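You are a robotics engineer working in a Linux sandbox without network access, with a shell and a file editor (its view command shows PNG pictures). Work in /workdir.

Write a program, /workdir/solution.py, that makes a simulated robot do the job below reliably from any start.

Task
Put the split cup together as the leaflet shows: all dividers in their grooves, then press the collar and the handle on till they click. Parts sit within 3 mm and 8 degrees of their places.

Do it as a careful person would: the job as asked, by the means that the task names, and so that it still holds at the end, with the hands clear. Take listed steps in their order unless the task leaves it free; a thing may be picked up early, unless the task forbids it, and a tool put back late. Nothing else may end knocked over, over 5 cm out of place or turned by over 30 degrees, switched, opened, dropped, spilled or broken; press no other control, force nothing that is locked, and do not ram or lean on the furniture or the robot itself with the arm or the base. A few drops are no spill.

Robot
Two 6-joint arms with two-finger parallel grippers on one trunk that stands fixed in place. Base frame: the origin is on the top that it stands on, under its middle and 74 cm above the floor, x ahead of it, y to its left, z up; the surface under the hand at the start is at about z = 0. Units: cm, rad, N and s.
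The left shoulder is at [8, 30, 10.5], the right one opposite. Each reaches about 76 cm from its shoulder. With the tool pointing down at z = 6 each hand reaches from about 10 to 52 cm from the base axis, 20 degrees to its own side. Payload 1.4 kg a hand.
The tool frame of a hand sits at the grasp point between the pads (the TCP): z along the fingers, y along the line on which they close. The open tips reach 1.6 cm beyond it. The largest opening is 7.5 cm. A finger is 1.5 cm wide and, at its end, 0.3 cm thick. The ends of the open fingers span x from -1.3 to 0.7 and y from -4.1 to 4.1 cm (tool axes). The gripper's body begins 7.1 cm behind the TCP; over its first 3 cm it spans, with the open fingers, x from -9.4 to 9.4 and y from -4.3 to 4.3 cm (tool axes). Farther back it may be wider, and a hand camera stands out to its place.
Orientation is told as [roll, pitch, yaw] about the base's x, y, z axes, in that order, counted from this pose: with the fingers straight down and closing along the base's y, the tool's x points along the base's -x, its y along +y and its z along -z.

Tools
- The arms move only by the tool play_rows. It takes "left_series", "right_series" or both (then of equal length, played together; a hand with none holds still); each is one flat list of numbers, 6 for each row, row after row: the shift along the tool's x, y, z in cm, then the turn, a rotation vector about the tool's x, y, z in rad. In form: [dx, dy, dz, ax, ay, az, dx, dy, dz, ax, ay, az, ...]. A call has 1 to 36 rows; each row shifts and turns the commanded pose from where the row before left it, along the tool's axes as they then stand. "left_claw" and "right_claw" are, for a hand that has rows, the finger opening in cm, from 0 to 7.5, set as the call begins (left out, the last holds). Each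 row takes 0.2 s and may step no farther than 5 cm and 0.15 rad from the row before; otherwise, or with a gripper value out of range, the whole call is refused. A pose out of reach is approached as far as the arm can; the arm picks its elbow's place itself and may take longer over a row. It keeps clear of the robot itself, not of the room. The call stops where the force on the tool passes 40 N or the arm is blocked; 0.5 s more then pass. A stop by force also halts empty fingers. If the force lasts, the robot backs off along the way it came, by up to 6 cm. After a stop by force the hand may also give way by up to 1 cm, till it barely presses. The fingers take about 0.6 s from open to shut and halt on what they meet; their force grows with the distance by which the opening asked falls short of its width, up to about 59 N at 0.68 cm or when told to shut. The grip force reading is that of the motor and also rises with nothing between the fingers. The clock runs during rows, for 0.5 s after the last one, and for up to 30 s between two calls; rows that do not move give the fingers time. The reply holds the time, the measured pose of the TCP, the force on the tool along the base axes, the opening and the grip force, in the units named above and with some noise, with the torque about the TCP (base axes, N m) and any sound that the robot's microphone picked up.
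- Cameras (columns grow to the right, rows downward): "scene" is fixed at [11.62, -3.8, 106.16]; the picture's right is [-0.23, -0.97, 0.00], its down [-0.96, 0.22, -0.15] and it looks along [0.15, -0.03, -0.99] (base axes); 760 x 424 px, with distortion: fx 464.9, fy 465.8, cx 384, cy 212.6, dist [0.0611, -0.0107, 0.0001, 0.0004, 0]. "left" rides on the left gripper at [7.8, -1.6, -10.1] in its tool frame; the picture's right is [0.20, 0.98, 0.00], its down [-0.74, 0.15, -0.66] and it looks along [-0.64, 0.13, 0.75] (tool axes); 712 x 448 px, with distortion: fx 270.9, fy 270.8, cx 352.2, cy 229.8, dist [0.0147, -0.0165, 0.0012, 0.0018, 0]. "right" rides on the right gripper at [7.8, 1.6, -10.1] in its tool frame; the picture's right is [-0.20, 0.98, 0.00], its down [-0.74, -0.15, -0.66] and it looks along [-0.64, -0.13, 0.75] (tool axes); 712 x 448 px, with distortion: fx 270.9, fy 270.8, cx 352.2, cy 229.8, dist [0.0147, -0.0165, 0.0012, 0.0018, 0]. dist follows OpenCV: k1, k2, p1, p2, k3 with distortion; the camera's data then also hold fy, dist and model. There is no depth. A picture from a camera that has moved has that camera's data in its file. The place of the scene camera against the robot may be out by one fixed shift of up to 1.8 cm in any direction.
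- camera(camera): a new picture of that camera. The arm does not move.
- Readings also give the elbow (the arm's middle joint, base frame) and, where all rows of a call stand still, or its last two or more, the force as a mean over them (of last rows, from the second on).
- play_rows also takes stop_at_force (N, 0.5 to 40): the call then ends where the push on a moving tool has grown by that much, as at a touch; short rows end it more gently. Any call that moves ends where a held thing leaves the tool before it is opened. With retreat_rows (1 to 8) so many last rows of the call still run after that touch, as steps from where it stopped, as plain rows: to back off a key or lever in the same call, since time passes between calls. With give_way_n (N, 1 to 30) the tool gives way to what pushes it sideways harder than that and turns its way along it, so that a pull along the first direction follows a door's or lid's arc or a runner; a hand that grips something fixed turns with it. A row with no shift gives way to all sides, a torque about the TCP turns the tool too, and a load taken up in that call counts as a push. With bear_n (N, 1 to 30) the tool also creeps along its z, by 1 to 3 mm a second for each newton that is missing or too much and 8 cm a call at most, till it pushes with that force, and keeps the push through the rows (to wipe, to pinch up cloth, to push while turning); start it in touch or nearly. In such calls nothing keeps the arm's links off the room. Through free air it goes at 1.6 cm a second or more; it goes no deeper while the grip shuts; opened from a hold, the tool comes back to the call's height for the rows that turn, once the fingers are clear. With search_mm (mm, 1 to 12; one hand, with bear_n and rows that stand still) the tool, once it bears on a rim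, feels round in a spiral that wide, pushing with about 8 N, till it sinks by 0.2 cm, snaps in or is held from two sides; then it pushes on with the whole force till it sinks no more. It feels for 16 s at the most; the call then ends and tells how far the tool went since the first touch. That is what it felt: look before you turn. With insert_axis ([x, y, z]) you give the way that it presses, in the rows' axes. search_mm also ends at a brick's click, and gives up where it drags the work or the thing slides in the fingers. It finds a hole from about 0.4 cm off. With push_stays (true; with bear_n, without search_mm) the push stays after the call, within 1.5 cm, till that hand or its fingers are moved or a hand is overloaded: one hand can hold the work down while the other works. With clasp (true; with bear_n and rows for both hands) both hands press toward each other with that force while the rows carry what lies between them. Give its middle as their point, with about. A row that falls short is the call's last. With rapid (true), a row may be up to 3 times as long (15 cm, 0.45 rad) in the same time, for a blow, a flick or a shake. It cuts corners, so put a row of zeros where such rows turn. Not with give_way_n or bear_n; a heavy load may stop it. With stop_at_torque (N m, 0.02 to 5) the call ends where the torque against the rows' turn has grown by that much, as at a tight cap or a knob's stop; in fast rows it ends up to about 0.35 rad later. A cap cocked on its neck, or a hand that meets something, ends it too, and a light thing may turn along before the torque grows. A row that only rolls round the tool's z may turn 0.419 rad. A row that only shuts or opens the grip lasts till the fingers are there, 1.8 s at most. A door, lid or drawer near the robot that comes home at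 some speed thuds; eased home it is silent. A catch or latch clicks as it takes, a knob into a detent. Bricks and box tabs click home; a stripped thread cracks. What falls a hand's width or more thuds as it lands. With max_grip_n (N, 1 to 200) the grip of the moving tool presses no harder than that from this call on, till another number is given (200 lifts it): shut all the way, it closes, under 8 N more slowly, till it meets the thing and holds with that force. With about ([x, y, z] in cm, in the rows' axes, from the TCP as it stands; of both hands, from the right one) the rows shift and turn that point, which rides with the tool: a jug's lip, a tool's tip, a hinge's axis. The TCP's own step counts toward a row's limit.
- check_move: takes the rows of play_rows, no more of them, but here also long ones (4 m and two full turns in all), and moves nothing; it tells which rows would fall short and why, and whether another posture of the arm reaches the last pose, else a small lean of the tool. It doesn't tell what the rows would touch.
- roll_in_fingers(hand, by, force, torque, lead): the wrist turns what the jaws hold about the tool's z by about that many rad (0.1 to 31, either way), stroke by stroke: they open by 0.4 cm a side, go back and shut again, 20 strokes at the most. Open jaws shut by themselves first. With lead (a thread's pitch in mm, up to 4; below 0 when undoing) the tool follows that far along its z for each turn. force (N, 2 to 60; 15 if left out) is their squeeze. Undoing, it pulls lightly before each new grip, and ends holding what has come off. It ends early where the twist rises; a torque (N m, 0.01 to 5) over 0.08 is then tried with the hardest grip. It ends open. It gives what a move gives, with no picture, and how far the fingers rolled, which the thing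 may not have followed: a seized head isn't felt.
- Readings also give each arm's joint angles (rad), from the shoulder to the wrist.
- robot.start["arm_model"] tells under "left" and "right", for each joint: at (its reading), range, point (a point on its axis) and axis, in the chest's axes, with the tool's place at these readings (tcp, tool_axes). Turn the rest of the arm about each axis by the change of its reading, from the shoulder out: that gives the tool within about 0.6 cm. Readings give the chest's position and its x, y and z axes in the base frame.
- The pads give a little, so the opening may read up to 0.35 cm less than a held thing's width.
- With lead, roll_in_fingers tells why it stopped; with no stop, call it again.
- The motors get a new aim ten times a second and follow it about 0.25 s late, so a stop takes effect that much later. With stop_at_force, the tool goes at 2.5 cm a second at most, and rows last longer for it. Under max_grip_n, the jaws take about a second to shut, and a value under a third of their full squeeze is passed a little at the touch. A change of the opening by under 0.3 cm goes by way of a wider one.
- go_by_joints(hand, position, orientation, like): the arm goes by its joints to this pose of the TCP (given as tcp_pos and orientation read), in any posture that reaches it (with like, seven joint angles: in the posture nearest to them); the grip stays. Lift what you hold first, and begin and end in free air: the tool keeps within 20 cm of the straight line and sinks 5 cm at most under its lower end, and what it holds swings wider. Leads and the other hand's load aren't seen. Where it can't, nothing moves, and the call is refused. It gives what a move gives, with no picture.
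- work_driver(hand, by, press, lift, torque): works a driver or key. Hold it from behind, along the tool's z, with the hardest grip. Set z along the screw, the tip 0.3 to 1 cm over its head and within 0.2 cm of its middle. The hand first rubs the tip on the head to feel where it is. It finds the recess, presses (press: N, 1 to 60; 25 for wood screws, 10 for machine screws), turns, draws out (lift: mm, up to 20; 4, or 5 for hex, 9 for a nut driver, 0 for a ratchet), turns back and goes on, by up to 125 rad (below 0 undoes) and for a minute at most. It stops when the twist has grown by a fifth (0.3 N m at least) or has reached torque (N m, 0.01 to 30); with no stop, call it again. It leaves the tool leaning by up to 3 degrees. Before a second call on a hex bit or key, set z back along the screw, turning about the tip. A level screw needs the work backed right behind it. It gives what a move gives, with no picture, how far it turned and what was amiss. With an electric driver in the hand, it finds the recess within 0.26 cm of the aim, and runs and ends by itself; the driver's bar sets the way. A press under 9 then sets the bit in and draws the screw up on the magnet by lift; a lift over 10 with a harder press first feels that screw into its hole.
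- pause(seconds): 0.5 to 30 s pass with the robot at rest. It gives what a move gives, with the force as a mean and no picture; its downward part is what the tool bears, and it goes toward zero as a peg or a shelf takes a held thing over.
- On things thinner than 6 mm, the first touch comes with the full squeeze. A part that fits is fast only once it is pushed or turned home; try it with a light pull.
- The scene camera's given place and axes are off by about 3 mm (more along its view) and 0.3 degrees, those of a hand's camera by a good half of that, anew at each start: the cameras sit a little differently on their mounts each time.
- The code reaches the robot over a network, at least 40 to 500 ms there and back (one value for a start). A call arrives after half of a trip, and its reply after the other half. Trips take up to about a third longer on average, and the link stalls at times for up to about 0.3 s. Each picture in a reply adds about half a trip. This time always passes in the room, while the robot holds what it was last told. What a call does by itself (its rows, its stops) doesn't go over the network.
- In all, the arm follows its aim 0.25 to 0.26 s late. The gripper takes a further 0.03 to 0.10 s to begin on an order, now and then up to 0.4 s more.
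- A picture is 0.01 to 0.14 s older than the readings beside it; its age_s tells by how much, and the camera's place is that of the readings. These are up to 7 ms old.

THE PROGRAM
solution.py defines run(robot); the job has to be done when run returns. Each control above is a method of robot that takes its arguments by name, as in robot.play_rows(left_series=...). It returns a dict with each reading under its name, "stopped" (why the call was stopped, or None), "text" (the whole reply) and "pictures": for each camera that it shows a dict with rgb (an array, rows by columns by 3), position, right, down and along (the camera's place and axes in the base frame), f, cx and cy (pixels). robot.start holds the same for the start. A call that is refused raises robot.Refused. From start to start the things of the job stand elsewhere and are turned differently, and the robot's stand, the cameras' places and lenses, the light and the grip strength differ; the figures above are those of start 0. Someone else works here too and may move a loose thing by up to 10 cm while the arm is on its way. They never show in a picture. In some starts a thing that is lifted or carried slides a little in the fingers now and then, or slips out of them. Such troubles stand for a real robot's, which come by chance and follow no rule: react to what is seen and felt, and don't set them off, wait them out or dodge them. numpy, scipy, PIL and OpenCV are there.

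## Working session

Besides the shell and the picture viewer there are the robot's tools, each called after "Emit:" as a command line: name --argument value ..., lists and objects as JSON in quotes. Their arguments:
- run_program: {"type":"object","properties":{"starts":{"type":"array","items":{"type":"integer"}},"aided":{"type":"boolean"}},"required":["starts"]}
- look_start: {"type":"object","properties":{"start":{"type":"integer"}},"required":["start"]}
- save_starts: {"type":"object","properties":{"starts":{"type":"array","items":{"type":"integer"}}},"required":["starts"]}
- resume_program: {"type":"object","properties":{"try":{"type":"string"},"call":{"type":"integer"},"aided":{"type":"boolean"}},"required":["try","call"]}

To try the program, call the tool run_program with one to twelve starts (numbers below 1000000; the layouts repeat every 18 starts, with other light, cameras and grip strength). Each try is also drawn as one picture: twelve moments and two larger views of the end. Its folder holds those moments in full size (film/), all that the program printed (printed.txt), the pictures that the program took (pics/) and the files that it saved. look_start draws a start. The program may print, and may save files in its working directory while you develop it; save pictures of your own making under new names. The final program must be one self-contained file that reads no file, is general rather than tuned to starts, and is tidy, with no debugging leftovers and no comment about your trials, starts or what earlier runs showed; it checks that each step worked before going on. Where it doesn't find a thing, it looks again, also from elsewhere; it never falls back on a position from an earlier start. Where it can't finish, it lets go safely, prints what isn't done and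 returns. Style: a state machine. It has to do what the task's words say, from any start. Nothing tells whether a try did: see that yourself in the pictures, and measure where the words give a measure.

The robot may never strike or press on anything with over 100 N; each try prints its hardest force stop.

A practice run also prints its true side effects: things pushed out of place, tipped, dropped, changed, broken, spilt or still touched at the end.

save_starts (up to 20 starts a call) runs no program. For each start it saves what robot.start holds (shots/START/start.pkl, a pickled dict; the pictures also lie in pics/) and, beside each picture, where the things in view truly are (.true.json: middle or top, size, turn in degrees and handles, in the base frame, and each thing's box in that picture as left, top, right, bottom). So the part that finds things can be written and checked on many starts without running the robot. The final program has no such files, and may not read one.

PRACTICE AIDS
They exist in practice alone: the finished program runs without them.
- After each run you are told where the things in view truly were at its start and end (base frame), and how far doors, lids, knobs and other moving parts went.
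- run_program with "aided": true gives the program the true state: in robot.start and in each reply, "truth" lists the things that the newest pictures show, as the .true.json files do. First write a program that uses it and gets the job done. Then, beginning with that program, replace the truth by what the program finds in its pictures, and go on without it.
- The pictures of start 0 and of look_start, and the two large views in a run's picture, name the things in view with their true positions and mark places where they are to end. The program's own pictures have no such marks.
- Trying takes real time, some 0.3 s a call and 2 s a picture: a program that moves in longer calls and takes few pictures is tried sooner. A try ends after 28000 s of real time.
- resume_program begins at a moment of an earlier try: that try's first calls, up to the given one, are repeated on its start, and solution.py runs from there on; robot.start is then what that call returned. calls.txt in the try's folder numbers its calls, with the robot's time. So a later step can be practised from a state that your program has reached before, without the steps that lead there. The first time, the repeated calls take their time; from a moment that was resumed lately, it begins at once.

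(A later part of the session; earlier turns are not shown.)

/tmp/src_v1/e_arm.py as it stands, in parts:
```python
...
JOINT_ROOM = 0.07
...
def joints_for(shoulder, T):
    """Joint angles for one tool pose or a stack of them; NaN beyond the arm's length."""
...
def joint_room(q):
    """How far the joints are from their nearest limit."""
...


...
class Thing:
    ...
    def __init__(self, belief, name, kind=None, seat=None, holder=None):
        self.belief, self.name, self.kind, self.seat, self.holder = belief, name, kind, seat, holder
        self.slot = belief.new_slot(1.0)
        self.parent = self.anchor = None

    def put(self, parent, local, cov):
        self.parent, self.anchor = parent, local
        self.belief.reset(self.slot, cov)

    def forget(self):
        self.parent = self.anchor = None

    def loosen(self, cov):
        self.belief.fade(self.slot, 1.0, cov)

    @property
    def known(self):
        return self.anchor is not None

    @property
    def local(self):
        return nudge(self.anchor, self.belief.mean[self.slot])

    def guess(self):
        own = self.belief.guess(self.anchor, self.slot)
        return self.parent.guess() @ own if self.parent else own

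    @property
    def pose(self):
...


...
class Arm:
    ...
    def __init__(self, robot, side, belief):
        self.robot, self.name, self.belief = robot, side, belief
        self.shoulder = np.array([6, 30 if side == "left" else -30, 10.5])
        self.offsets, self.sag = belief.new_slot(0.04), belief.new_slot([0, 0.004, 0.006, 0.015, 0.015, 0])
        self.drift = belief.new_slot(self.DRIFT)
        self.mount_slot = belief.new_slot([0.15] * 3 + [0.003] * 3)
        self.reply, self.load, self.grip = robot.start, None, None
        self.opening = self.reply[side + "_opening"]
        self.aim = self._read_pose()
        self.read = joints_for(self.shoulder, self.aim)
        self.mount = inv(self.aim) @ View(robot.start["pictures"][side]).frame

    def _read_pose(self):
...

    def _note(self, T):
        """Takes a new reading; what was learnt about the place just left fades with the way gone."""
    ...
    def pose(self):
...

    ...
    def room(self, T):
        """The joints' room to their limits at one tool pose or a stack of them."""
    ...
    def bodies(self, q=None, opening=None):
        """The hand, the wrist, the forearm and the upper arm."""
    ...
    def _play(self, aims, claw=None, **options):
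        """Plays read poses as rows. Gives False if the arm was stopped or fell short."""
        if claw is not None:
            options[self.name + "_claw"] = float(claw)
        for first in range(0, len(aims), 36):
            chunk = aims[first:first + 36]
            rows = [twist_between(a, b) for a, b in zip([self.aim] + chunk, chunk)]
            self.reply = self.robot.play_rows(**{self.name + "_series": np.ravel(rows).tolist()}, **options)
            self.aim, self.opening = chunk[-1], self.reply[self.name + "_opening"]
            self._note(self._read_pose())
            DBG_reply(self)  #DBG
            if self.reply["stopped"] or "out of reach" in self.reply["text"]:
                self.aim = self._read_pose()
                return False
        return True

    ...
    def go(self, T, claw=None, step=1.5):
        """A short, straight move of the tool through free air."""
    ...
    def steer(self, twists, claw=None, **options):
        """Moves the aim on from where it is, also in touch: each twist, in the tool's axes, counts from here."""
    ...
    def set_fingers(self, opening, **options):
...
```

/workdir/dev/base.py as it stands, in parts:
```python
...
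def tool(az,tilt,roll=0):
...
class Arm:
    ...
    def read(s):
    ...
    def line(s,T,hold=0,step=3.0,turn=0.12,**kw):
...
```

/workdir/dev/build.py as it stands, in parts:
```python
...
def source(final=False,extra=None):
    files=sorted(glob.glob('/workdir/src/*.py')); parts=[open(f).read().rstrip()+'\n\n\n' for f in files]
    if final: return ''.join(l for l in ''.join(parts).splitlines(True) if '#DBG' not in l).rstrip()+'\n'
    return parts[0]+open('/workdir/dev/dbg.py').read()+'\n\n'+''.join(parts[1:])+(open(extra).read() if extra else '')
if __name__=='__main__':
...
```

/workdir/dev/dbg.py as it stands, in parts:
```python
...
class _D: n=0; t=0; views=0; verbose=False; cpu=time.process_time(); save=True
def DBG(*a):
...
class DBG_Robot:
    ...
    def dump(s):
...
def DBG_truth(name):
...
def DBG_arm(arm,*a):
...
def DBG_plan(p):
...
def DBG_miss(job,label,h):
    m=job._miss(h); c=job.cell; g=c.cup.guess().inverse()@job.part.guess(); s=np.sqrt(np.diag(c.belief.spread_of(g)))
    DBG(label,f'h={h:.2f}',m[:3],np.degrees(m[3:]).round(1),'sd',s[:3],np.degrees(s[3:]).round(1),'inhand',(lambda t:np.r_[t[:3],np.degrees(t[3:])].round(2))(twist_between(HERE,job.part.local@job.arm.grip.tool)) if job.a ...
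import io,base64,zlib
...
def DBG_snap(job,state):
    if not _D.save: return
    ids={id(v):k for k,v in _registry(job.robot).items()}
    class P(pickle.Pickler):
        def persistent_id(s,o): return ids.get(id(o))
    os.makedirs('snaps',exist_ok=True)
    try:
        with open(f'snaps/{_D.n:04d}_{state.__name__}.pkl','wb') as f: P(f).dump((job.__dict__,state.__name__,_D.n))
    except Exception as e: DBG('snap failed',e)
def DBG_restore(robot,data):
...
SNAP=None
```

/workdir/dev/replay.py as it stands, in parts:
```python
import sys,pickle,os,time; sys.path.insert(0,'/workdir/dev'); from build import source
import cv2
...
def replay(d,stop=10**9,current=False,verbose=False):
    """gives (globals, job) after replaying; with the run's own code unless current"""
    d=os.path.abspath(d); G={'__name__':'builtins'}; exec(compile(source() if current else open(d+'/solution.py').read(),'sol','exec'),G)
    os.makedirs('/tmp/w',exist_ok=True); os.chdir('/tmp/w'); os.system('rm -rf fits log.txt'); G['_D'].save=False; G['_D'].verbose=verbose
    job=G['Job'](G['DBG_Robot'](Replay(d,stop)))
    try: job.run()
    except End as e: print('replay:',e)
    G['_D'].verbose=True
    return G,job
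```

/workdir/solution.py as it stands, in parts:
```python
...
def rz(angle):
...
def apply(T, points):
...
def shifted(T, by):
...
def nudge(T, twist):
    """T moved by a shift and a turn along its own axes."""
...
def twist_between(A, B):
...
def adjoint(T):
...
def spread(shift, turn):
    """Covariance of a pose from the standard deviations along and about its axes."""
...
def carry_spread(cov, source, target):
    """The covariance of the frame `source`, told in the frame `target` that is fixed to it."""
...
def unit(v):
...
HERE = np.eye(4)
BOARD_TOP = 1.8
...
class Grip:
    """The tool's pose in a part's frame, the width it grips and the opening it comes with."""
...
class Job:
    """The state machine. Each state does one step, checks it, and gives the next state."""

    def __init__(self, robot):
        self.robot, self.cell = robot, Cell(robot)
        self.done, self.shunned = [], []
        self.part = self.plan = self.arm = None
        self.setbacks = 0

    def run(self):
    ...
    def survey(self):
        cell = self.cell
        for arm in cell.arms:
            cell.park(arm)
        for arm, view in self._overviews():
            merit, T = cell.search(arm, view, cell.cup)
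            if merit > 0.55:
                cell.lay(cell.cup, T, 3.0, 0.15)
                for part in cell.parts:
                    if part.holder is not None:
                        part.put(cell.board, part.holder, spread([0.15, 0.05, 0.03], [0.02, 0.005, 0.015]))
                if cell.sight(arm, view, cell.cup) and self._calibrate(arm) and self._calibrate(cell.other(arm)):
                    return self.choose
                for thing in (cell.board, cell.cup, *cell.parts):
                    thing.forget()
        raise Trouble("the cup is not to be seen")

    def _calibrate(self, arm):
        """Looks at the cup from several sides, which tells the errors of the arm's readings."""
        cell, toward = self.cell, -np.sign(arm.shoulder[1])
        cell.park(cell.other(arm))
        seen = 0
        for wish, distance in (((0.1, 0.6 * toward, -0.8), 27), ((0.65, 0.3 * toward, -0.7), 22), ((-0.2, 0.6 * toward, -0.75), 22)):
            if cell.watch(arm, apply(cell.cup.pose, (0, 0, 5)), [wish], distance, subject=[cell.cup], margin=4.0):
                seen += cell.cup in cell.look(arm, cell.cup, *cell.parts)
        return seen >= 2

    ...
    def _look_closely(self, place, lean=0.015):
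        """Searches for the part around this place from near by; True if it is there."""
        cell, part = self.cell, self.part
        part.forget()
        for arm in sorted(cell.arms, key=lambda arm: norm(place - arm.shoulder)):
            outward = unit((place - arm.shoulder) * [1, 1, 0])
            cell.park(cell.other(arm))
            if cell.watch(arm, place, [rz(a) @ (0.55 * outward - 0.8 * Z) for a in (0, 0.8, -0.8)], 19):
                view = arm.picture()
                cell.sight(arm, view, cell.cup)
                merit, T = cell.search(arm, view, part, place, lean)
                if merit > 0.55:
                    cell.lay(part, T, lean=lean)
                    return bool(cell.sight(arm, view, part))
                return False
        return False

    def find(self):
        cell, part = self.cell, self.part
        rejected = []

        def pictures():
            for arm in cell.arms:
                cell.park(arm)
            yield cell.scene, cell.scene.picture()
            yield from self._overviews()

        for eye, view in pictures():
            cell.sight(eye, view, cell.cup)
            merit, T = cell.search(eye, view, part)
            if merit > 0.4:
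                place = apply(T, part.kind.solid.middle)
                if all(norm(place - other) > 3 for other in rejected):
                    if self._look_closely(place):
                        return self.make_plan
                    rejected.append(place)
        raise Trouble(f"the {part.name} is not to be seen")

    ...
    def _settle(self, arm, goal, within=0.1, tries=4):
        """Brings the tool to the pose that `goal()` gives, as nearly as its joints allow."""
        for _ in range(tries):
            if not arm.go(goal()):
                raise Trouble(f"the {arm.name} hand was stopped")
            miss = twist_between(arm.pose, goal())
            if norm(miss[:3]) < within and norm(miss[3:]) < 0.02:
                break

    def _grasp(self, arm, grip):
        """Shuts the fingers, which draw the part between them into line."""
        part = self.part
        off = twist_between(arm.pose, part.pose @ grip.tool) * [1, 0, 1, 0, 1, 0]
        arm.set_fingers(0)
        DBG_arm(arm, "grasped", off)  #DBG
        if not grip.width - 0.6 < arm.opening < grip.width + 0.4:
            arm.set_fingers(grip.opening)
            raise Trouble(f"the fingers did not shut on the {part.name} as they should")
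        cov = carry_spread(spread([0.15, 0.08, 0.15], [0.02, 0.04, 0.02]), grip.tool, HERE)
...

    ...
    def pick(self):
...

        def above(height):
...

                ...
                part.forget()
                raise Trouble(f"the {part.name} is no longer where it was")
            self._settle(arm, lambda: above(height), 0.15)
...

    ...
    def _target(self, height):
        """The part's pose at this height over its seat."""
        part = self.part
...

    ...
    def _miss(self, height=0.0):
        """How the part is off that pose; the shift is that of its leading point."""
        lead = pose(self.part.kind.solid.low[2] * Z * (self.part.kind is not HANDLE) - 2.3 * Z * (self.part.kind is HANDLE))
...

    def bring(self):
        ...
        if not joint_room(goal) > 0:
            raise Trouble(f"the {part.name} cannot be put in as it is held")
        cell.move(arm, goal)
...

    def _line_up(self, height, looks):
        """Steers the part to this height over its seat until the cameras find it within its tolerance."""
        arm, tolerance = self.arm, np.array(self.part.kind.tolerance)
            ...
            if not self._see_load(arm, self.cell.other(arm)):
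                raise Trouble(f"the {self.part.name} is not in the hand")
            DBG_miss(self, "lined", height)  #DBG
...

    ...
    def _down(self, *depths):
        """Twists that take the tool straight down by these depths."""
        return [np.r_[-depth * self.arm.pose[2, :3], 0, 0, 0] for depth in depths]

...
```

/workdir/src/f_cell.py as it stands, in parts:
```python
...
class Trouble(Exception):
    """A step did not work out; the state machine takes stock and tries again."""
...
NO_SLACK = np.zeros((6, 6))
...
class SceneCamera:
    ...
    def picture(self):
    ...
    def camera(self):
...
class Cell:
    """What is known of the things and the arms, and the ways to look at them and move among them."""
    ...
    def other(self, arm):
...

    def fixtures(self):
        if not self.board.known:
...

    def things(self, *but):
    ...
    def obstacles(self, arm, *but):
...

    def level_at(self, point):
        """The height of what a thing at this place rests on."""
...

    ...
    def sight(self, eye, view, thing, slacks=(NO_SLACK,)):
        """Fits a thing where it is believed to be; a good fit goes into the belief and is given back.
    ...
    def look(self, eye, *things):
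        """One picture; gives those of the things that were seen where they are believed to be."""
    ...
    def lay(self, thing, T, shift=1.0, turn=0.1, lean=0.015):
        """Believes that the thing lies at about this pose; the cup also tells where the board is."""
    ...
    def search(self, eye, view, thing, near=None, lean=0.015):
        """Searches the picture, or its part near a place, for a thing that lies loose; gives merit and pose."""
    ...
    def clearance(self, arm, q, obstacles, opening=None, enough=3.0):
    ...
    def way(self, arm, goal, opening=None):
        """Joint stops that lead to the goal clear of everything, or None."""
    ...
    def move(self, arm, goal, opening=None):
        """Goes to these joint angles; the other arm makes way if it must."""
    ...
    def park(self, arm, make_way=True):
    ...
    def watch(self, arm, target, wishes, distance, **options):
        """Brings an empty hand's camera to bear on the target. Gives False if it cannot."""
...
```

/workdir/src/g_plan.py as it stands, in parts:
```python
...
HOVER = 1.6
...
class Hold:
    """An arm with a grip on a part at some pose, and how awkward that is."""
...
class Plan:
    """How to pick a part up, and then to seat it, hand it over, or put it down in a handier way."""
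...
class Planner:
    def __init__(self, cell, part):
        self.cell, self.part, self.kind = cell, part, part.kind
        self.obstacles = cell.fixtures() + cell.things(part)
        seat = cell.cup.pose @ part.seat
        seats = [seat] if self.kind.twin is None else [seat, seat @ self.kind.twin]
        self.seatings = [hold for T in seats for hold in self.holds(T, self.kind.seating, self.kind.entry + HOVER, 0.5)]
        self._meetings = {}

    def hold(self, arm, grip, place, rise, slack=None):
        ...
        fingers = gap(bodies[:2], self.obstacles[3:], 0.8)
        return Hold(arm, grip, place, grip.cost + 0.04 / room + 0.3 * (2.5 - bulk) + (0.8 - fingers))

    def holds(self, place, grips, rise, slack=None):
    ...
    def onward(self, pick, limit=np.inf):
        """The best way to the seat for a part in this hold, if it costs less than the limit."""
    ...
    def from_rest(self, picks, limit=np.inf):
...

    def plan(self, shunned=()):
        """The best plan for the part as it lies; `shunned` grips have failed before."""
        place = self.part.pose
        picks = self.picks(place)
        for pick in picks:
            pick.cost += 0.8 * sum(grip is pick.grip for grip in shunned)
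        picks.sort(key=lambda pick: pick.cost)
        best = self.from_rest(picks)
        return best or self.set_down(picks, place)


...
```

```bash
cd /workdir; python3 - <<'E'
def sub(f,a,b,n=1):
    s=open(f).read(); assert s.count(a)>=1,(f,a); open(f,'w').write(s.replace(a,b) if n==0 else s.replace(a,b,n))
sub('src/e_arm.py','self.reply, self.load, self.grip = robot.start, None, None','self.reply, self.load, self.grip, self.clicks = robot.start, None, None, 0')
sub('src/e_arm.py','''            self._note(self._read_pose())
            DBG''','''            self.clicks += "click" in self.reply["text"].lower()
            self._note(self._read_pose())
            DBG''')
sub('src/e_arm.py','''        self.parent = self.anchor = None

    def put(''','''        self.parent = self.anchor = self.last_seen = None

    def put(''')
sub('src/e_arm.py','''    def forget(self):
''','''    def forget(self):
        if self.known and self.kind:
            self.last_seen = apply(self.pose, self.kind.solid.middle)
''')
sub('src/g_plan.py','''    def plan(self, shunned=()):
        """The best plan for the part as it lies; `shunned` grips have failed before."""
        place = self.part.pose
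        picks = self.picks(place)
        for pick in picks:
            pick.cost += 0.8 * sum(grip is pick.grip for grip in shunned)
        picks.sort(key=lambda pick: pick.cost)
        best = self.from_rest(picks)
        return best or self.set_down(picks, place)
''','''    def plan(self):
        """The best plan for the part as it lies."""
        place = self.part.pose
        picks = self.picks(place)
        return self.from_rest(picks) or self.set_down(picks, place)

    def plan_from_hand(self, arm):
        """The best plan for a part that is held already, however it has slid."""
        held = Hold(arm, Grip(inv(self.part.local), arm.grip.width, arm.grip.opening, 0.0), self.part.pose, 0.0)
        if any(arm.grip is grip for grip in self.kind.seating):
            seatings = (self.hold(arm, held.grip, seat, self.kind.entry + HOVER, 0.1) for seat in self.seats)
            self.seatings += filter(None, seatings)
        lying = [pose(R=rest) for rest in self.kind.rests if (rest @ held.grip.tool[:3, :3])[2, 2] < -0.45]
        return self.onward(held) or next(filter(None, (self.set_down([held], T) for T in lying)), None)

    def pressing(self):
        return next(iter(self.holds(self.part.pose, self.kind.pressing, 2.5)), None)
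''')
sub('src/g_plan.py','''    def __init__(self, cell, part):
        self.cell, self.part, self.kind = cell, part, part.kind
        self.obstacles = cell.fixtures() + cell.things(part)
        seat = cell.cup.pose @ part.seat
        seats = [seat] if self.kind.twin is None else [seat, seat @ self.kind.twin]
        self.seatings = [hold for T in seats for''','''    """Finds grips for one part; the `shunned` ones have failed before and count as more awkward."""

    def __init__(self, cell, part, shunned=()):
        self.cell, self.part, self.kind, self.shunned = cell, part, part.kind, shunned
        self.obstacles = cell.fixtures() + cell.things(part)
        self.seats = cell.seats(part)
        self.seatings = [hold for T in self.seats for''')
sub('src/g_plan.py','''        return Hold(arm, grip, place, grip.cost + 0.04 / room + 0.3 * (2.5 - bulk) + (0.8 - fingers))''',
'''        failures = sum(grip is other for other in self.shunned)
        return Hold(arm, grip, place, grip.cost + 0.04 / room + 0.3 * (2.5 - bulk) + (0.8 - fingers) + 0.8 * failures)''')
sub('src/f_cell.py','''    def level_at(''','''    def seats(self, part):
        seat = self.cup.pose @ part.seat
        return [seat] if part.kind.twin is None else [seat, seat @ part.kind.twin]

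    def level_at(''')
E
cat > src/h_job.py <<'E'
# ---------------------------------------------------------------- the job

MOST_SETBACKS = 10
NUDGED = (spread(0.03, 0.005), spread(0.5, 0.1))
OVERVIEWS = (("right", (32, -8, 3), (0.4, 0.45, -0.8)), ("right", (33, -26, 2), (0.5, 0.0, -0.85)),
             ("left", (34, 8, 3), (0.0, -0.6, -0.8)), ("right", (42, -12, 2), (0.5, 0.4, -0.8)),
             ("left", (33, 24, 2), (0.5, 0.0, -0.85)), ("right", (24, -38, 2), (0.1, -0.5, -0.85)))


class Job:
    """The state machine. Each state does one step, checks it, and gives the next state."""

    def __init__(self, robot):
        self.robot, self.cell = robot, Cell(robot)
        self.done, self.shunned = [], []
        self.part = self.plan = self.arm = None
        self.setbacks = self.presses = self.clicks = 0

    def run(self, state):
        while state:
            DBG("STATE", state.__name__, self.part and self.part.name)  #DBG
            DBG_snap(self, state)  #DBG
            try:
                state = state()
            except (Trouble, self.robot.Refused) as trouble:
                DBG("TROUBLE", trouble)  #DBG
                print(f"{state.__name__}: {trouble}")
                self.setbacks += 1
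                if state == self.finish:
                    state = self.report
                else:
                    state = self.recover if self.setbacks <= MOST_SETBACKS else self.finish

    # -- finding the cup and the parts

    def _overviews(self):
        """Takes one picture after another of the places where the work can be."""
        cell = self.cell
        for side, target, wish in OVERVIEWS:
            arm = getattr(cell, side)
            cell.park(cell.other(arm))
            if cell.watch(arm, target, [wish], 27):
                yield arm, arm.picture()

    def survey(self):
        cell = self.cell
        for arm in cell.arms:
            cell.park(arm)
        for arm, view in self._overviews():
            merit, found = cell.search(arm, view, cell.cup)
            if merit > 0.55 and any(self._lay_out(arm, view, found @ pose(R=rz(turn))) for turn in (0, pi)):
                if self._calibrate(arm) and self._calibrate(cell.other(arm)):
                    return self.choose
            for thing in (*cell.parts, cell.cup, cell.board):
                thing.forget()
        raise Trouble("the cup is not to be seen")

    def _lay_out(self, arm, view, T):
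        """Supposes that the cup stands at this pose; True if the dividers are then seen in their holders."""
        cell = self.cell
        cell.lay(cell.cup, T, 3.0, 0.15)
        standing = [part for part in cell.parts if part.holder is not None]
        for part in standing:
            part.put(cell.board, part.holder, spread([0.15, 0.05, 0.03], [0.02, 0.005, 0.015]))
        return cell.sight(arm, view, cell.cup) and sum(bool(cell.sight(arm, view, part)) for part in standing) >= 2

    def _calibrate(self, arm):
        """Looks at the cup from several sides, which tells the errors of the arm's readings."""
        cell, toward = self.cell, -np.sign(arm.shoulder[1])
        cell.park(cell.other(arm))
        seen = 0
        for wish, distance in (((0.1, 0.6 * toward, -0.8), 27), ((0.65, 0.3 * toward, -0.7), 22), ((-0.2, 0.6 * toward, -0.75), 22)):
            if cell.watch(arm, apply(cell.cup.pose, (0, 0, 5)), [wish], distance, subject=[cell.cup], margin=4.0):
                seen += cell.cup in cell.look(arm, cell.cup, *cell.parts)
        return seen >= 2

    def choose(self):
        left = [part for part in self.cell.parts if part not in self.done]
        if not left:
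            return self.finish
        self.part, self.shunned, self.setbacks, self.presses = left[0], [], 0, 0
        self.clicks = self.cell.clicks
        return self.make_plan if self.part.known else self.find

    def _look_closely(self, part, place, lean=0.015):
        """Searches for the part around this place from near by; True if it is there."""
        cell = self.cell
        for arm in sorted(cell.arms, key=lambda arm: norm(place - arm.shoulder)):
            outward = unit((place - arm.shoulder) * [1, 1, 0])
            cell.park(cell.other(arm))
            if cell.watch(arm, place, [rz(a) @ (0.55 * outward - 0.8 * Z) for a in (0, 0.8, -0.8)], 19):
                view = arm.picture()
                cell.sight(arm, view, cell.cup)
                merit, T = cell.search(arm, view, part, place, lean)
                if merit > 0.55:
                    cell.lay(part, T, lean=lean)
                    if cell.sight(arm, view, part):
                        return True
                    part.forget()
                return False
        return False

    def _hunt(self, part):
        """Looks for a part where it was last, then in one picture after another; True if it is found."""
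        cell, rejected = self.cell, []

        def pictures():
            for arm in cell.arms:
                cell.park(arm)
            yield cell.scene, cell.scene.picture()
            yield from self._overviews()

        if part.last_seen is not None and self._look_closely(part, np.r_[part.last_seen[:2], BOARD_TOP + 1]):
            return True
        for eye, view in pictures():
            cell.sight(eye, view, cell.cup)
            merit, T = cell.search(eye, view, part)
            if merit > 0.4:
                place = apply(T, part.kind.solid.middle)
                if all(norm(place - other) > 3 for other in rejected):
                    if self._look_closely(part, place):
                        return True
                    rejected.append(place)
        return False

    def find(self):
        """Finds the part, and the other loose ones, which may be in the fingers' way."""
        for part in self.cell.parts:
            if not part.known and not self._hunt(part) and part is self.part:
                raise Trouble(f"the {part.name} is not to be seen")
        DBG([(part.name, apply(part.pose, part.kind.solid.middle)) for part in self.cell.parts[4:] if part.known])  #DBG
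        return self.make_plan

    def make_plan(self):
        planner, held = Planner(self.cell, self.part, self.shunned), self.part.parent in self.cell.arms
        self.plan = planner.plan_from_hand(self.arm) if held else planner.plan()
        DBG_plan(self.plan)  #DBG
        if self.plan is None:
            raise Trouble(f"no grip takes the {self.part.name} to its seat")
        return self._carry_on() if held else self.pick

    def _carry_on(self):
        if self.plan.spot is not None:
            return self.set_down
        return self.bring if self.plan.meeting is None else self.hand_over

    # -- gripping and letting go

    def _go(self, arm, T, step=1.5):
        if not arm.go(T, step=step):
            raise Trouble(f"the {arm.name} hand was stopped")

    def _settle(self, arm, goal, within=0.12):
        """Brings the tool to a pose as nearly as its joints allow."""
        for _ in range(4):
            self._go(arm, goal)
            miss = twist_between(arm.pose, goal)
            if norm(miss[:3]) < within and norm(miss[3:]) < 0.02:
                break

    def _down(self, arm, *depths):
        """Twists that take the tool straight down by these depths."""
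        return [np.r_[-depth * arm.pose[2, :3], 0, 0, 0] for depth in depths]

    def _approach(self, arm, grip, way, distances):
        """Closes in on the part along `way`, with a look before each step."""
        cell, part = self.cell, self.part
        for distance in distances:
            view = arm.picture()
            cell.sight(arm, view, cell.cup)
            if not cell.sight(arm, view, part, NUDGED):
                if part.parent not in cell.arms:
                    part.forget()
                raise Trouble(f"the {part.name} is no longer where it was")
            self._settle(arm, shifted(part.pose @ grip.tool, -distance * way))

    def _grasp(self, arm, grip):
        """Shuts the fingers, which draw the part between them into line."""
        part = self.part
        off = twist_between(arm.pose, part.pose @ grip.tool) * [1, 0, 1, 0, 1, 0]
        arm.set_fingers(0)
        DBG_arm(arm, "grasped", off)  #DBG
        if not grip.width - 0.6 < arm.opening < grip.width + 0.4:
            self.shunned.append(grip)
            arm.set_fingers(grip.opening)
            raise Trouble(f"the fingers did not shut on the {part.name} as they should")
        cov = carry_spread(spread([0.15, 0.08, 0.15], [0.02, 0.04, 0.02]), grip.tool, HERE)
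        part.put(arm, nudge(HERE, off) @ inv(grip.tool), cov)
        arm.load, arm.grip, self.arm = part, grip, arm

    def _holding(self, *helpers):
        """Measures how the part sits in the fingers, where it may have slid; False if it is not there."""
        cell, part, arm = self.cell, self.part, self.arm
        slides = [carry_spread(spread([slide, 0.01, slide], [0.004, turn, 0.004]), arm.grip.tool, HERE)
                  for slide, turn in ((0.03, 0.006), (0.35, 0.1), (0.7, 0.35))]
        seen = False
        for eye in (arm, *helpers):
            view = eye.picture()
            cell.sight(eye, view, cell.cup)
            seen |= bool(cell.sight(eye, view, part, [NO_SLACK] if seen else slides))
        return seen and arm.opening > arm.grip.width - 0.6

    def _see_load(self, *helpers):
        if not self._holding(*helpers):
            raise Trouble(f"the {self.part.name} is not in the hand")

    def _let_go(self, parent):
        """Opens the fingers a little and lifts them clear."""
        arm, part, T = self.arm, self.part, self.part.pose
        arm.set_fingers(min(7.5, arm.grip.width + 0.6))
        part.put(parent, inv(parent.pose) @ T, spread(0.2, 0.03))
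        arm.load = None
        arm.go(shifted(arm.pose, 3.5 * Z))

    def _above(self, hold):
        """Brings the open hand over its grip on the part."""
        arm, T = hold.arm, self.part.pose @ hold.grip.tool
        top = max(height for height in (2.5, 3.5, 4.5) if height < 3 or arm.room(shifted(T, height * Z)) > JOINT_ROOM)
        self.cell.park(self.cell.other(arm))
        self.cell.move(arm, joints_for(arm.shoulder, shifted(T, top * Z)), hold.grip.opening)

    def pick(self):
        arm, grip = self.plan.pick.arm, self.plan.pick.grip
        self._above(self.plan.pick)
        self._approach(arm, grip, -Z, (2.3, 0.0))
        self._grasp(arm, grip)
        self._go(arm, shifted(arm.pose, 2.5 * Z), 0.8)
        DBG_arm(arm, "lifted")  #DBG
        self._see_load()
        return self._carry_on()

    def set_down(self):
        cell, arm, part, spot = self.cell, self.arm, self.part, self.plan.spot
        cell.move(arm, joints_for(arm.shoulder, shifted(spot @ self.plan.pick.grip.tool, 2.5 * Z)))
        self._see_load()
        self._settle(arm, shifted(spot @ inv(part.local), 0.6 * Z), 0.2)
        arm.steer(self._down(arm, 0.3, 0.6, 0.9, 1.1, 1.1))
        DBG_arm(arm, "set down", twist_between(spot, part.pose))  #DBG
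        self._let_go(cell.board)
        if not cell.sight(arm, arm.picture(), part, NUDGED):
            part.forget()
            return self.find
        return self.make_plan

    def hand_over(self):
        cell, part, giver, taker, grip = self.cell, self.part, self.arm, self.plan.seat.arm, self.plan.seat.grip
        cell.move(giver, joints_for(giver.shoulder, self.plan.meeting @ self.plan.pick.grip.tool))
        self._see_load()
        T = part.pose @ grip.tool
        cell.move(taker, joints_for(taker.shoulder, T @ pose(-4 * Z)), grip.opening)
        self._approach(taker, grip, T[:3, 2], (2.5, 1.5, 0.0))
        self._grasp(taker, grip)
        giver.set_fingers(giver.grip.opening)
        giver.load = None
        self._go(giver, giver.pose @ pose(-4 * Z))
        self._see_load()
        cell.park(giver)
        return self.bring

    # -- putting a part in

    def _target(self, height):
        """The part's pose at this height over its seat."""
        seat = min(self.cell.seats(self.part), key=lambda T: norm(twist_between(T, self.plan.seat.place)[3:]))
        return shifted(seat, height * Z)

    def _tool_for(self, height):
        return self._target(height) @ inv(self.part.local)

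    def _miss(self, height=0.0):
        """How the part is off that pose; the shift is that of its leading point."""
        lead = pose(self.part.kind.lead)
        return twist_between(self._target(height) @ lead, self.part.pose @ lead)

    def bring(self):
        cell, part, arm = self.cell, self.part, self.arm
        helper, entry = cell.other(arm), part.kind.entry
        goal = joints_for(arm.shoulder, self._tool_for(entry + HOVER))
        if not joint_room(goal) > 0:
            raise Trouble(f"the {part.name} cannot be put in as it is held")
        cell.move(arm, goal)
        target = apply(self._target(entry), part.kind.lead)
        cell.watch(helper, target, [(0.55, -0.5 * np.sign(helper.shoulder[1]), -0.65)], 20, subject=[cell.cup, *cell.parts],
                   avoid=arm.bodies(joints_for(arm.shoulder, self._tool_for(0)))[:5])
        DBG("helper", helper.pose[:3, 3], unit(target - helper.camera().pose[:3, 3]), norm(target - helper.camera().pose[:3, 3]))  #DBG
        self._see_load(helper)
        DBG_miss(self, "arrived", entry + HOVER)  #DBG
        return self.align

    def _line_up(self, height, looks):
        """Steers the part to this height over its seat until the cameras find it within its tolerance."""
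        arm, tolerance = self.arm, np.array(self.part.kind.tolerance)
        for _ in range(looks):
            for _ in range(4):
                self._go(arm, self._tool_for(height))
                if np.all(np.abs(self._miss(height)) < tolerance):
                    break
            self._see_load(self.cell.other(arm))
            DBG_miss(self, "lined", height)  #DBG
            if np.all(np.abs(self._miss(height)) < 1.3 * tolerance):
                break

    def align(self):
        entry = self.part.kind.entry
        self._line_up(entry + 0.9, 1)
        self._line_up(entry + 0.35, 3)
        return self.engage

    def _wiggle(self, size, depth):
        """Twists that swing the part's leading point about, level with the cup, while they sink by `depth`."""
        to_tool = adjoint(inv(self.arm.pose) @ self.part.pose @ pose(self.part.kind.lead))
        x, y, turn = size * np.array(self.part.kind.wiggle)
        return [to_tool @ [x * np.sin(3 * t), y * np.sin(4 * t), -depth * t / (2 * pi), 0, 0, turn * np.sin(t)]
                for t in np.linspace(0, 2 * pi, 35)[1:]]

    def engage(self):
        """Pushes lightly; a part that catches on an edge is wiggled till it sinks."""
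        arm, entry = self.arm, self.part.kind.entry
        for size in (0.0, 1.0, 1.5):
            moves = self._wiggle(size, 0.4) if size else self._down(arm, 0.2, 0.4, 0.6, 0.8, 1.0, 1.0)
            if not arm.steer(moves):
                raise Trouble(f"the {arm.name} hand was stopped")
            DBG_arm(arm, "pushed", size, self._miss(entry)[:3])  #DBG
            self._see_load(self.cell.other(arm))
            DBG_miss(self, "engaged", entry)  #DBG
            if self._miss(entry)[2] < -0.33:
                return self.lower
        arm.steer(self._down(arm, -1.0, -2.3, -2.3))
        raise Trouble(f"the {self.part.name} does not go in")

    def lower(self):
        arm, part = self.arm, self.part
        while (height := self._miss()[2]) > 1.0:
            goal = max(height - 2.0, 0.4)
            self._go(arm, self._tool_for(goal), 0.7)
            DBG_arm(arm, "lowered", self._miss()[:3])  #DBG
            if self._miss()[2] > (height + goal) / 2:
                break
        depth = min(self._miss()[2], 1.0) + 0.4
        arm.steer(self._down(arm, depth / 2, depth, depth))
        DBG_arm(arm, "home", self._miss()[:3])  #DBG
        self._see_load(self.cell.other(arm))
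        DBG_miss(self, "home", 0)  #DBG
        if self._miss()[2] > 0.7:
            arm.steer(self._down(arm, -depth, -depth))
            raise Trouble(f"the {part.name} jams on its way in")
        self._let_go(self.cell.cup)
        return self.check

    def check(self):
        """Measures where the part has come to sit."""
        cell, part = self.cell, self.part
        seen = False
        for arm in cell.arms:
            view = arm.picture()
            cell.sight(arm, view, cell.cup)
            seen |= bool(cell.sight(arm, view, part, [NO_SLACK] if seen else NUDGED))
        if not seen:
            part.forget()
            raise Trouble(f"the {part.name} is not at its seat")
        DBG_miss(self, "checked", 0)  #DBG
        DBG(DBG_truth(part.name.split()[-1]))  #DBG
        miss = self._miss()
        aside, above, turn = norm(miss[:2]), miss[2], norm(miss[3:])
        if part.kind.pressing and aside < 0.5 and above < 0.8 and turn < 0.2:
            if (cell.clicks == self.clicks or above > 0.2) and self.presses < 3:
                return self.press
        if aside > 0.3 or above > 0.3 or turn > 0.12:
            raise Trouble(f"the {part.name} does not sit right")
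        self.done.append(part)
        return self.choose

    def press(self):
        """Presses on the part with the fingertips, harder and harder, till it clicks."""
        cell = self.cell
        self.presses += 1
        hold = Planner(cell, self.part, self.shunned).pressing()
        if hold is None:
            raise Trouble(f"no hand can press the {self.part.name}")
        DBG_plan(Plan(hold, 0))  #DBG
        arm, pressed = hold.arm, 0.0
        self.shunned.append(hold.grip)
        self._above(hold)
        self._approach(arm, hold.grip, -Z, (1.5, 0.2))
        clicks = cell.clicks
        while cell.clicks == clicks and pressed < 4:
            pressed += 0.7
            going = arm.steer(self._down(arm, 0.25, 0.5, 0.7, 0.7, 0.7))
            DBG_arm(arm, "pressed", twist_between(self.part.pose @ hold.grip.tool, arm.pose)[:3])  #DBG
            if not going:
                pressed = 0.0
                break
        arm.steer(self._down(arm, -pressed / 2, -pressed, -pressed - 1.5, -pressed - 3.0))
        return self.check

    # -- when things go wrong, and the end

    def recover(self):
        """Takes stock after a step has failed."""
        cell, part = self.cell, self.part
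        if part is None:
            for thing in (*cell.parts, cell.cup, cell.board):
                thing.forget()
            return self.survey
        for arm in cell.arms:
            if not arm.load and cell.clearance(arm, arm.joints, cell.obstacles(arm)) < 1.0:
                arm.go(arm.pose @ pose(-3 * Z))
        if part.parent in cell.arms:
            if self._holding():
                return self.make_plan
            part.forget()
            self.arm.set_fingers(min(7.5, self.arm.grip.width + 1.0))
            self.arm.load = None
        return self.make_plan if part.known else self.find

    def finish(self):
        """Takes the hands clear of the work."""
        for arm in self.cell.arms:
            self.cell.park(arm)
        return self.report

    def report(self):
        left = [part.name for part in self.cell.parts if part not in self.done]
        print("Not done: " + ", ".join(left) if left else "The cup is put together.")


def run(robot):
    robot = DBG_Robot(robot)  #DBG
    try:  #DBG
        if SNAP:  #DBG
            job, state = DBG_restore(robot, zlib.decompress(base64.b64decode(SNAP)))  #DBG
            exec(PATCH, globals(), {"job": job})  #DBG
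        else:  #DBG
            job = Job(robot)  #DBG
            state = job.survey  #DBG
        job.run(state)  #DBG
    finally:  #DBG
        robot.dump()  #DBG
    return  #DBG
    job = Job(robot)
    job.run(job.survey)
E
python3 - <<'E'
def sub(f,a,b,n=1):
    s=open(f).read(); assert s.count(a)>=1,(f,a); open(f,'w').write(s.replace(a,b,n))
sub('/workdir/src/f_cell.py','''    def fixtures(self):''','''    @property
    def clicks(self):
        return self.left.clicks + self.right.clicks

    def fixtures(self):''')
sub('/workdir/src/h_job.py','MOST_SETBACKS = 10','MOST_SETBACKS = 3')
sub('/workdir/dev/replay.py','try: job.run()','try: job.run(job.survey)')
sub('/workdir/dev/dbg.py','if job.arm.load else','if job.arm and job.arm.load else')
E
cd dev; python3 build.py; python3 -m pyflakes ../solution.py 2>&1 | head; python3 t2.py 045 7 17 | cut -c1-200; cat > /tmp/v.py <<'E'
import sys; sys.path.insert(0,'/workdir/dev')
from replay import *
t=time.time(); G,job=replay('/workdir/runs/006_start6',30,True,True); print(time.time()-t); globals().update({k:v for k,v in G.items() if k!='__name__'})
_D.save=True; DBG_snap(job,job.choose); import glob; f=glob.glob('snaps/*')[-1]; print(os.path.getsize(f)); print(DBG_restore(job.robot,open(f,'rb').read()))
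E
python3 /tmp/v.py 2>&1 | tail -12 | cut -c1-150
```

```text
1871 lines
python3.13: No module named pyflakes
7 first tal 0.4s seatings 20 ('r w0.28 at[ 0.3  0.  10.7] z[-0.   0.5 -0.9] room0.66 c0.1', '[-0.   0.5 -0.9] room0.54 c0.2', None, None)
7 collar 1.1s seatings 40 ('r w0.89 at[-0.1  4.4  2. ] z[ 0.2  0.  -1. ] room0.60 c0.3', '[-0.   0.2 -1. ] room0.37 c0.8', None, None)
7 handle 3.1s seatings 5 ('l w4.96 at[2.  1.2 0.4] z[-0.1 -0.2 -1. ] room0.28 c0.7', '[-0.   0.3 -0.9] room0.54 c0.5', [23.0, 12.0, 13.0], None)
17 first tal 0.4s seatings 20 ('r w0.28 at[ 0.3  0.  10.7] z[-0.   0.5 -0.9] room0.66 c0.1', '[-0.   0.5 -0.9] room0.54 c0.2', None, None)
17 collar 1.1s seatings 40 ('r w0.89 at[-0.1 -4.4  2. ] z[ 0.2 -0.  -1. ] room0.64 c0.5', '[-0.   0.2 -1. ] room0.44 c0.8', None, None)
17 handle 16.7s seatings 5 ('r w1.28 at[ 3.8  1.1 -2.6] z[-0.2  0.3 -0.9] room0.40 c1.1', None, None, [42.0, 11.0, 3.0])
[15 49s]    l:first short divider  merit 0.87 n 84 mis 0 [ 0.02 -0.    0.  ] [0. 0. 0.] 
[17 54s]    l:cup                  merit 0.86 n 694 mis 2 [-0.02 -0.08 -0.11] [-0.3 -0.6 -0.1] 
[17 54s] STATE choose None
[17 54s] STATE make_plan first tall divider
[17 54s] PLAN left w0.28 at[-0.3  0.  10.7] z[ 0.  -0.6 -0.8] x[-0.   0.8 -0.6] room0.77 c0.1 | seat left w0.28 at[-0.3  0.  10.7] z[ 0.  -0.6 -0.8] x
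[17 54s] STATE pick first tall divider
[19 58s]    l:cup                  merit 0.81 n 439 mis 0 [ 0.03 -0.07 -0.03] [-0.2 -0.  -0. ] 
[19 58s]    l:first tall divider   merit 0.83 n 73 mis 0 [ 0.01 -0.01 -0.  ] [0.1 0.  0. ] 
replay: diverged at 20: camera ['camera'] vs play_rows ['left_series']
33.54364538192749
105753
(<Job object at 0x7f2d280b6e90>, <bound method Job.choose of <Job object at 0x7f2d280b6e90>>)
```

Emit:
run_program --starts '[2,6,7,11,15,17]' --aided true

```text
start 2: the program ran to its end; ended at 1065 s after 563 calls; force stops 1, the hardest at 40 N; side effects: none; picture: runs/007_start2/film.png
truly, at the start (base frame, cm): tall divider middle [26.5, 16.0, 7.2], turned -90.0 degrees; tall divider middle [33.5, 28.0, 7.2], turned -90.0 degrees; short divider middle [26.5, 28.0, 6.3], turned -90.0 degrees; short divider middle [33.5, 16.0, 6.3], turned -90.0 degrees; spout collar middle [34.8, -26.2, 2.7], turned -5.0 degrees; cup handle middle [26.4, -24.3, 2.6], turned 179.0 degrees; divider board middle [35.5, 2.0, 3.4], turned -90.0 degrees; split cup middle [29.5, 0.9, 5.3], turned -90.0 degrees; split cup leaflet middle [63.0, 2.0, 13.3], turned -90.0 degrees; folded teal painting shirt middle [38.0, 66.5, 3.1], turned -89.0 degrees; folded teal painting shirt middle [39.0, 66.9, 1.0], turned -91.0 degrees
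truly, at the end (base frame, cm): tall divider middle [29.7, 1.1, 8.5], turned -88.0 degrees; tall divider middle [28.0, 1.1, 8.5], turned -88.0 degrees; short divider middle [26.3, 1.0, 7.6], turned -88.0 degrees; short divider middle [31.4, 1.2, 7.6], turned -88.0 degrees; spout collar middle [28.8, 2.5, 9.6], turned -87.0 degrees; cup handle middle [29.2, -6.3, 6.3], turned -88.0 degrees; split cup middle [28.9, 0.1, 6.2], turned -88.0 degrees; folded teal painting shirt middle [38.0, 66.5, 3.1], turned -89.0 degrees; divider board middle [35.5, 2.0, 3.4], turned -90.0 degrees; folded teal painting shirt middle [39.0, 66.9, 1.0], turned -91.0 degrees
engage: the second tall divider does not go in
pick: the left hand was stopped
check: the handle does not sit right
check: the handle does not sit right
check: the handle does not sit right
check: the handle does not sit right
Not done: handle

start 6: the program ran to its end; ended at 795 s after 362 calls; force stops 0; side effects: none; picture: runs/007_start6/film.png
truly, at the start (base frame, cm): tall divider middle [26.5, 1.0, 7.2], turned -90.0 degrees; tall divider middle [33.5, 13.0, 7.2], turned -90.0 degrees; short divider middle [26.5, 13.0, 6.3], turned -90.0 degrees; short divider middle [33.5, 1.0, 6.3], turned -90.0 degrees; spout collar middle [40.2, -31.6, 2.7], turned 29.0 degrees; cup handle middle [40.6, -6.9, 2.6], turned -65.0 degrees; split cup middle [29.5, -14.1, 5.3], turned -90.0 degrees; divider board middle [35.5, -13.0, 3.4], turned -90.0 degrees; folded teal painting shirt middle [38.0, 51.5, 3.1], turned -89.0 degrees; folded teal painting shirt middle [39.0, 51.9, 1.0], turned -91.0 degrees; split cup leaflet middle [63.2, -16.6, 13.3], turned -90.0 degrees; red long-sleeved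 shirt middle [11.2, 52.4, 2.5]
truly, at the end (base frame, cm): tall divider middle [30.4, -13.0, 7.6], turned -90.0 degrees; tall divider middle [28.7, -13.0, 7.6], turned -90.0 degrees; short divider middle [27.1, -13.1, 6.7], turned -90.0 degrees; short divider middle [32.1, -13.0, 6.7], turned -90.0 degrees; spout collar middle [29.6, -11.7, 8.7], turned -90.0 degrees; cup handle middle [40.6, -6.9, 2.6], turned -65.0 degrees; folded teal painting shirt middle [38.0, 51.5, 3.1], turned -89.0 degrees; folded teal painting shirt middle [39.0, 51.9, 1.0], turned -91.0 degrees; red long-sleeved shirt middle [11.2, 52.4, 2.5]; split cup middle [29.6, -14.1, 5.3], turned -90.0 degrees; divider board middle [35.5, -13.0, 3.4], turned -90.0 degrees
make_plan: no grip takes the handle to its seat
make_plan: no grip takes the handle to its seat
make_plan: no grip takes the handle to its seat
make_plan: no grip takes the handle to its seat
Not done: handle

start 7: the program ran to its end; ended at 1093 s after 515 calls; force stops 0; side effects: none; picture: runs/007_start7/film.png
truly, at the start (base frame, cm): tall divider middle [26.5, 6.0, 7.2], turned -90.0 degrees; tall divider middle [33.5, 18.0, 7.2], turned -90.0 degrees; short divider middle [26.5, 18.0, 6.3], turned -90.0 degrees; short divider middle [33.5, 6.0, 6.3], turned -90.0 degrees; spout collar middle [45.2, -17.9, 2.7], turned -177.0 degrees; cup handle middle [41.1, 1.8, 2.6], turned 145.0 degrees; split cup middle [29.5, -9.1, 5.3], turned -90.0 degrees; divider board middle [35.5, -8.0, 3.4], turned -90.0 degrees; folded teal painting shirt middle [38.0, 56.5, 3.1], turned -89.0 degrees; folded teal painting shirt middle [39.0, 56.9, 1.0], turned -91.0 degrees; split cup leaflet middle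 [63.2, -9.7, 13.3], turned -90.0 degrees; red long-sleeved shirt middle [11.2, 57.4, 2.5]
truly, at the end (base frame, cm): tall divider middle [29.0, -8.2, 8.5], turned -92.0 degrees; tall divider middle [27.4, -8.2, 8.5], turned -92.0 degrees; short divider middle [25.7, -8.1, 7.6], turned -92.0 degrees; short divider middle [30.7, -8.3, 7.6], turned -92.0 degrees; spout collar middle [28.3, -6.9, 9.6], turned -92.0 degrees; cup handle middle [28.0, -15.6, 6.3], turned -92.0 degrees; folded teal painting shirt middle [38.0, 56.5, 3.1], turned -89.0 degrees; split cup middle [28.2, -9.3, 6.2], turned -92.0 degrees; folded teal painting shirt middle [39.0, 56.9, 1.0], turned -91.0 degrees; divider board middle [35.5, -8.0, 3.4], turned -90.0 degrees; red long-sleeved shirt middle [11.2, 57.4, 2.5]; split cup leaflet middle [63.2, -9.7, 13.3], turned -90.0 degrees
find: the collar is not to be seen
check: the handle does not sit right
check: the handle does not sit right
check: the handle does not sit right
check: the handle does not sit right
Not done: handle

start 11: the program ran to its end; ended at 102 s after 33 calls; force stops 0; side effects: sc tall1 is still touched; picture: runs/007_start11/film.png
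truly, at the start (base frame, cm): tall divider middle [26.5, 11.0, 7.2], turned -90.0 degrees; tall divider middle [33.5, 23.0, 7.2], turned -90.0 degrees; short divider middle [26.5, 23.0, 6.3], turned -90.0 degrees; short divider middle [33.5, 11.0, 6.3], turned -90.0 degrees; spout collar middle [33.7, -21.4, 2.7], turned 124.0 degrees; cup handle middle [45.6, -2.5, 2.6], turned -15.0 degrees; split cup middle [29.5, -4.0, 5.3], turned -90.0 degrees; divider board middle [35.5, -3.0, 3.4], turned -90.0 degrees; folded teal painting shirt middle [38.0, 61.5, 3.1], turned -89.0 degrees; folded teal painting shirt middle [39.0, 61.9, 1.0], turned -91.0 degrees; split cup leaflet middle [63.0, -3.0, 13.3], turned -90.0 degrees; red long-sleeved shirt middle [11.2, 62.4, 2.5]
truly, at the end (base frame, cm): tall divider middle [33.8, -35.7, 23.2], turned 169.0 degrees; tall divider middle [33.5, 23.0, 7.2], turned -90.0 degrees; short divider middle [26.5, 23.0, 6.3], turned -90.0 degrees; short divider middle [33.5, 11.0, 6.3], turned -90.0 degrees; spout collar middle [33.7, -21.4, 2.7], turned 124.0 degrees; cup handle middle [45.6, -2.5, 2.6], turned -15.0 degrees; folded teal painting shirt middle [38.0, 61.5, 3.1], turned -89.0 degrees; split cup middle [29.5, -4.0, 5.3], turned -90.0 degrees; red long-sleeved shirt middle [11.2, 62.4, 2.5]; divider board middle [35.5, -3.0, 3.4], turned -90.0 degrees
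bring: the right arm found no free way
make_plan: no grip takes the first tall divider to its seat
make_plan: no grip takes the first tall divider to its seat
make_plan: no grip takes the first tall divider to its seat
Not done: first tall divider, second tall divider, first short divider, second short divider, collar, handle

start 15: the program ran to its end; ended at 304 s after 167 calls; force stops 0; side effects: sc short1 is still touched; picture: runs/007_start15/film.png
truly, at the start (base frame, cm): tall divider middle [26.5, 16.0, 7.2], turned -90.0 degrees; tall divider middle [33.5, 28.0, 7.2], turned -90.0 degrees; short divider middle [26.5, 28.0, 6.3], turned -90.0 degrees; short divider middle [33.5, 16.0, 6.3], turned -90.0 degrees; spout collar middle [24.6, -16.3, 2.7], turned -115.0 degrees; cup handle middle [45.8, -6.5, 2.6], turned -9.0 degrees; divider board middle [35.5, 2.0, 3.4], turned -90.0 degrees; split cup middle [29.5, 0.9, 5.3], turned -90.0 degrees; split cup leaflet middle [63.0, 2.0, 13.3], turned -90.0 degrees; folded teal painting shirt middle [38.0, 66.5, 3.1], turned -89.0 degrees; folded teal painting shirt middle [39.0, 66.9, 1.0], turned -91.0 degrees
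truly, at the end (base frame, cm): tall divider middle [30.3, 2.0, 7.6], turned -90.0 degrees; tall divider middle [28.6, 2.0, 7.6], turned -90.0 degrees; short divider middle [34.8, 33.8, 24.2], turned 8.0 degrees; short divider middle [32.0, 1.9, 6.7], turned -90.0 degrees; spout collar middle [24.6, -16.3, 2.7], turned -115.0 degrees; cup handle middle [45.8, -6.5, 2.6], turned -9.0 degrees; split cup middle [29.5, 0.9, 5.3], turned -90.0 degrees; folded teal painting shirt middle [38.0, 66.5, 3.1], turned -89.0 degrees; divider board middle [35.5, 2.0, 3.4], turned -90.0 degrees; folded teal painting shirt middle [39.0, 66.9, 1.0], turned -91.0 degrees
engage: the second short divider does not go in
make_plan: no grip takes the second short divider to its seat
make_plan: no grip takes the second short divider to its seat
make_plan: no grip takes the second short divider to its seat
Not done: second short divider, collar, handle

start 17: the program ran to its end; ended at 383 s after 184 calls; force stops 0; side effects: sc short1 is still touched; picture: runs/007_start17/film.png
truly, at the start (base frame, cm): tall divider middle [26.5, 6.0, 7.2], turned -90.0 degrees; tall divider middle [33.5, 18.0, 7.2], turned -90.0 degrees; short divider middle [26.5, 18.0, 6.3], turned -90.0 degrees; short divider middle [33.5, 6.0, 6.3], turned -90.0 degrees; spout collar middle [24.3, -30.6, 2.7], turned 171.0 degrees; cup handle middle [37.2, -8.4, 2.6], turned 35.0 degrees; split cup middle [29.5, -9.1, 5.3], turned -90.0 degrees; divider board middle [35.5, -8.0, 3.4], turned -90.0 degrees; folded teal painting shirt middle [38.0, 56.5, 3.1], turned -89.0 degrees; folded teal painting shirt middle [39.0, 56.9, 1.0], turned -91.0 degrees; split cup leaflet middle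 [63.0, -8.0, 13.3], turned -90.0 degrees
truly, at the end (base frame, cm): tall divider middle [30.4, -8.0, 7.6], turned -90.0 degrees; tall divider middle [28.7, -8.0, 7.6], turned -90.0 degrees; short divider middle [33.2, -35.4, 24.2], turned 170.0 degrees; short divider middle [32.1, -8.0, 6.7], turned -90.0 degrees; spout collar middle [24.3, -30.6, 2.7], turned 171.0 degrees; cup handle middle [37.2, -8.4, 2.6], turned 35.0 degrees; split cup middle [29.5, -9.0, 5.3], turned -90.0 degrees; divider board middle [35.5, -8.0, 3.4], turned -90.0 degrees
engage: the second short divider does not go in
make_plan: no grip takes the second short divider to its seat
make_plan: no grip takes the second short divider to its seat
make_plan: no grip takes the second short divider to its seat
Not done: second short divider, collar, handle
```

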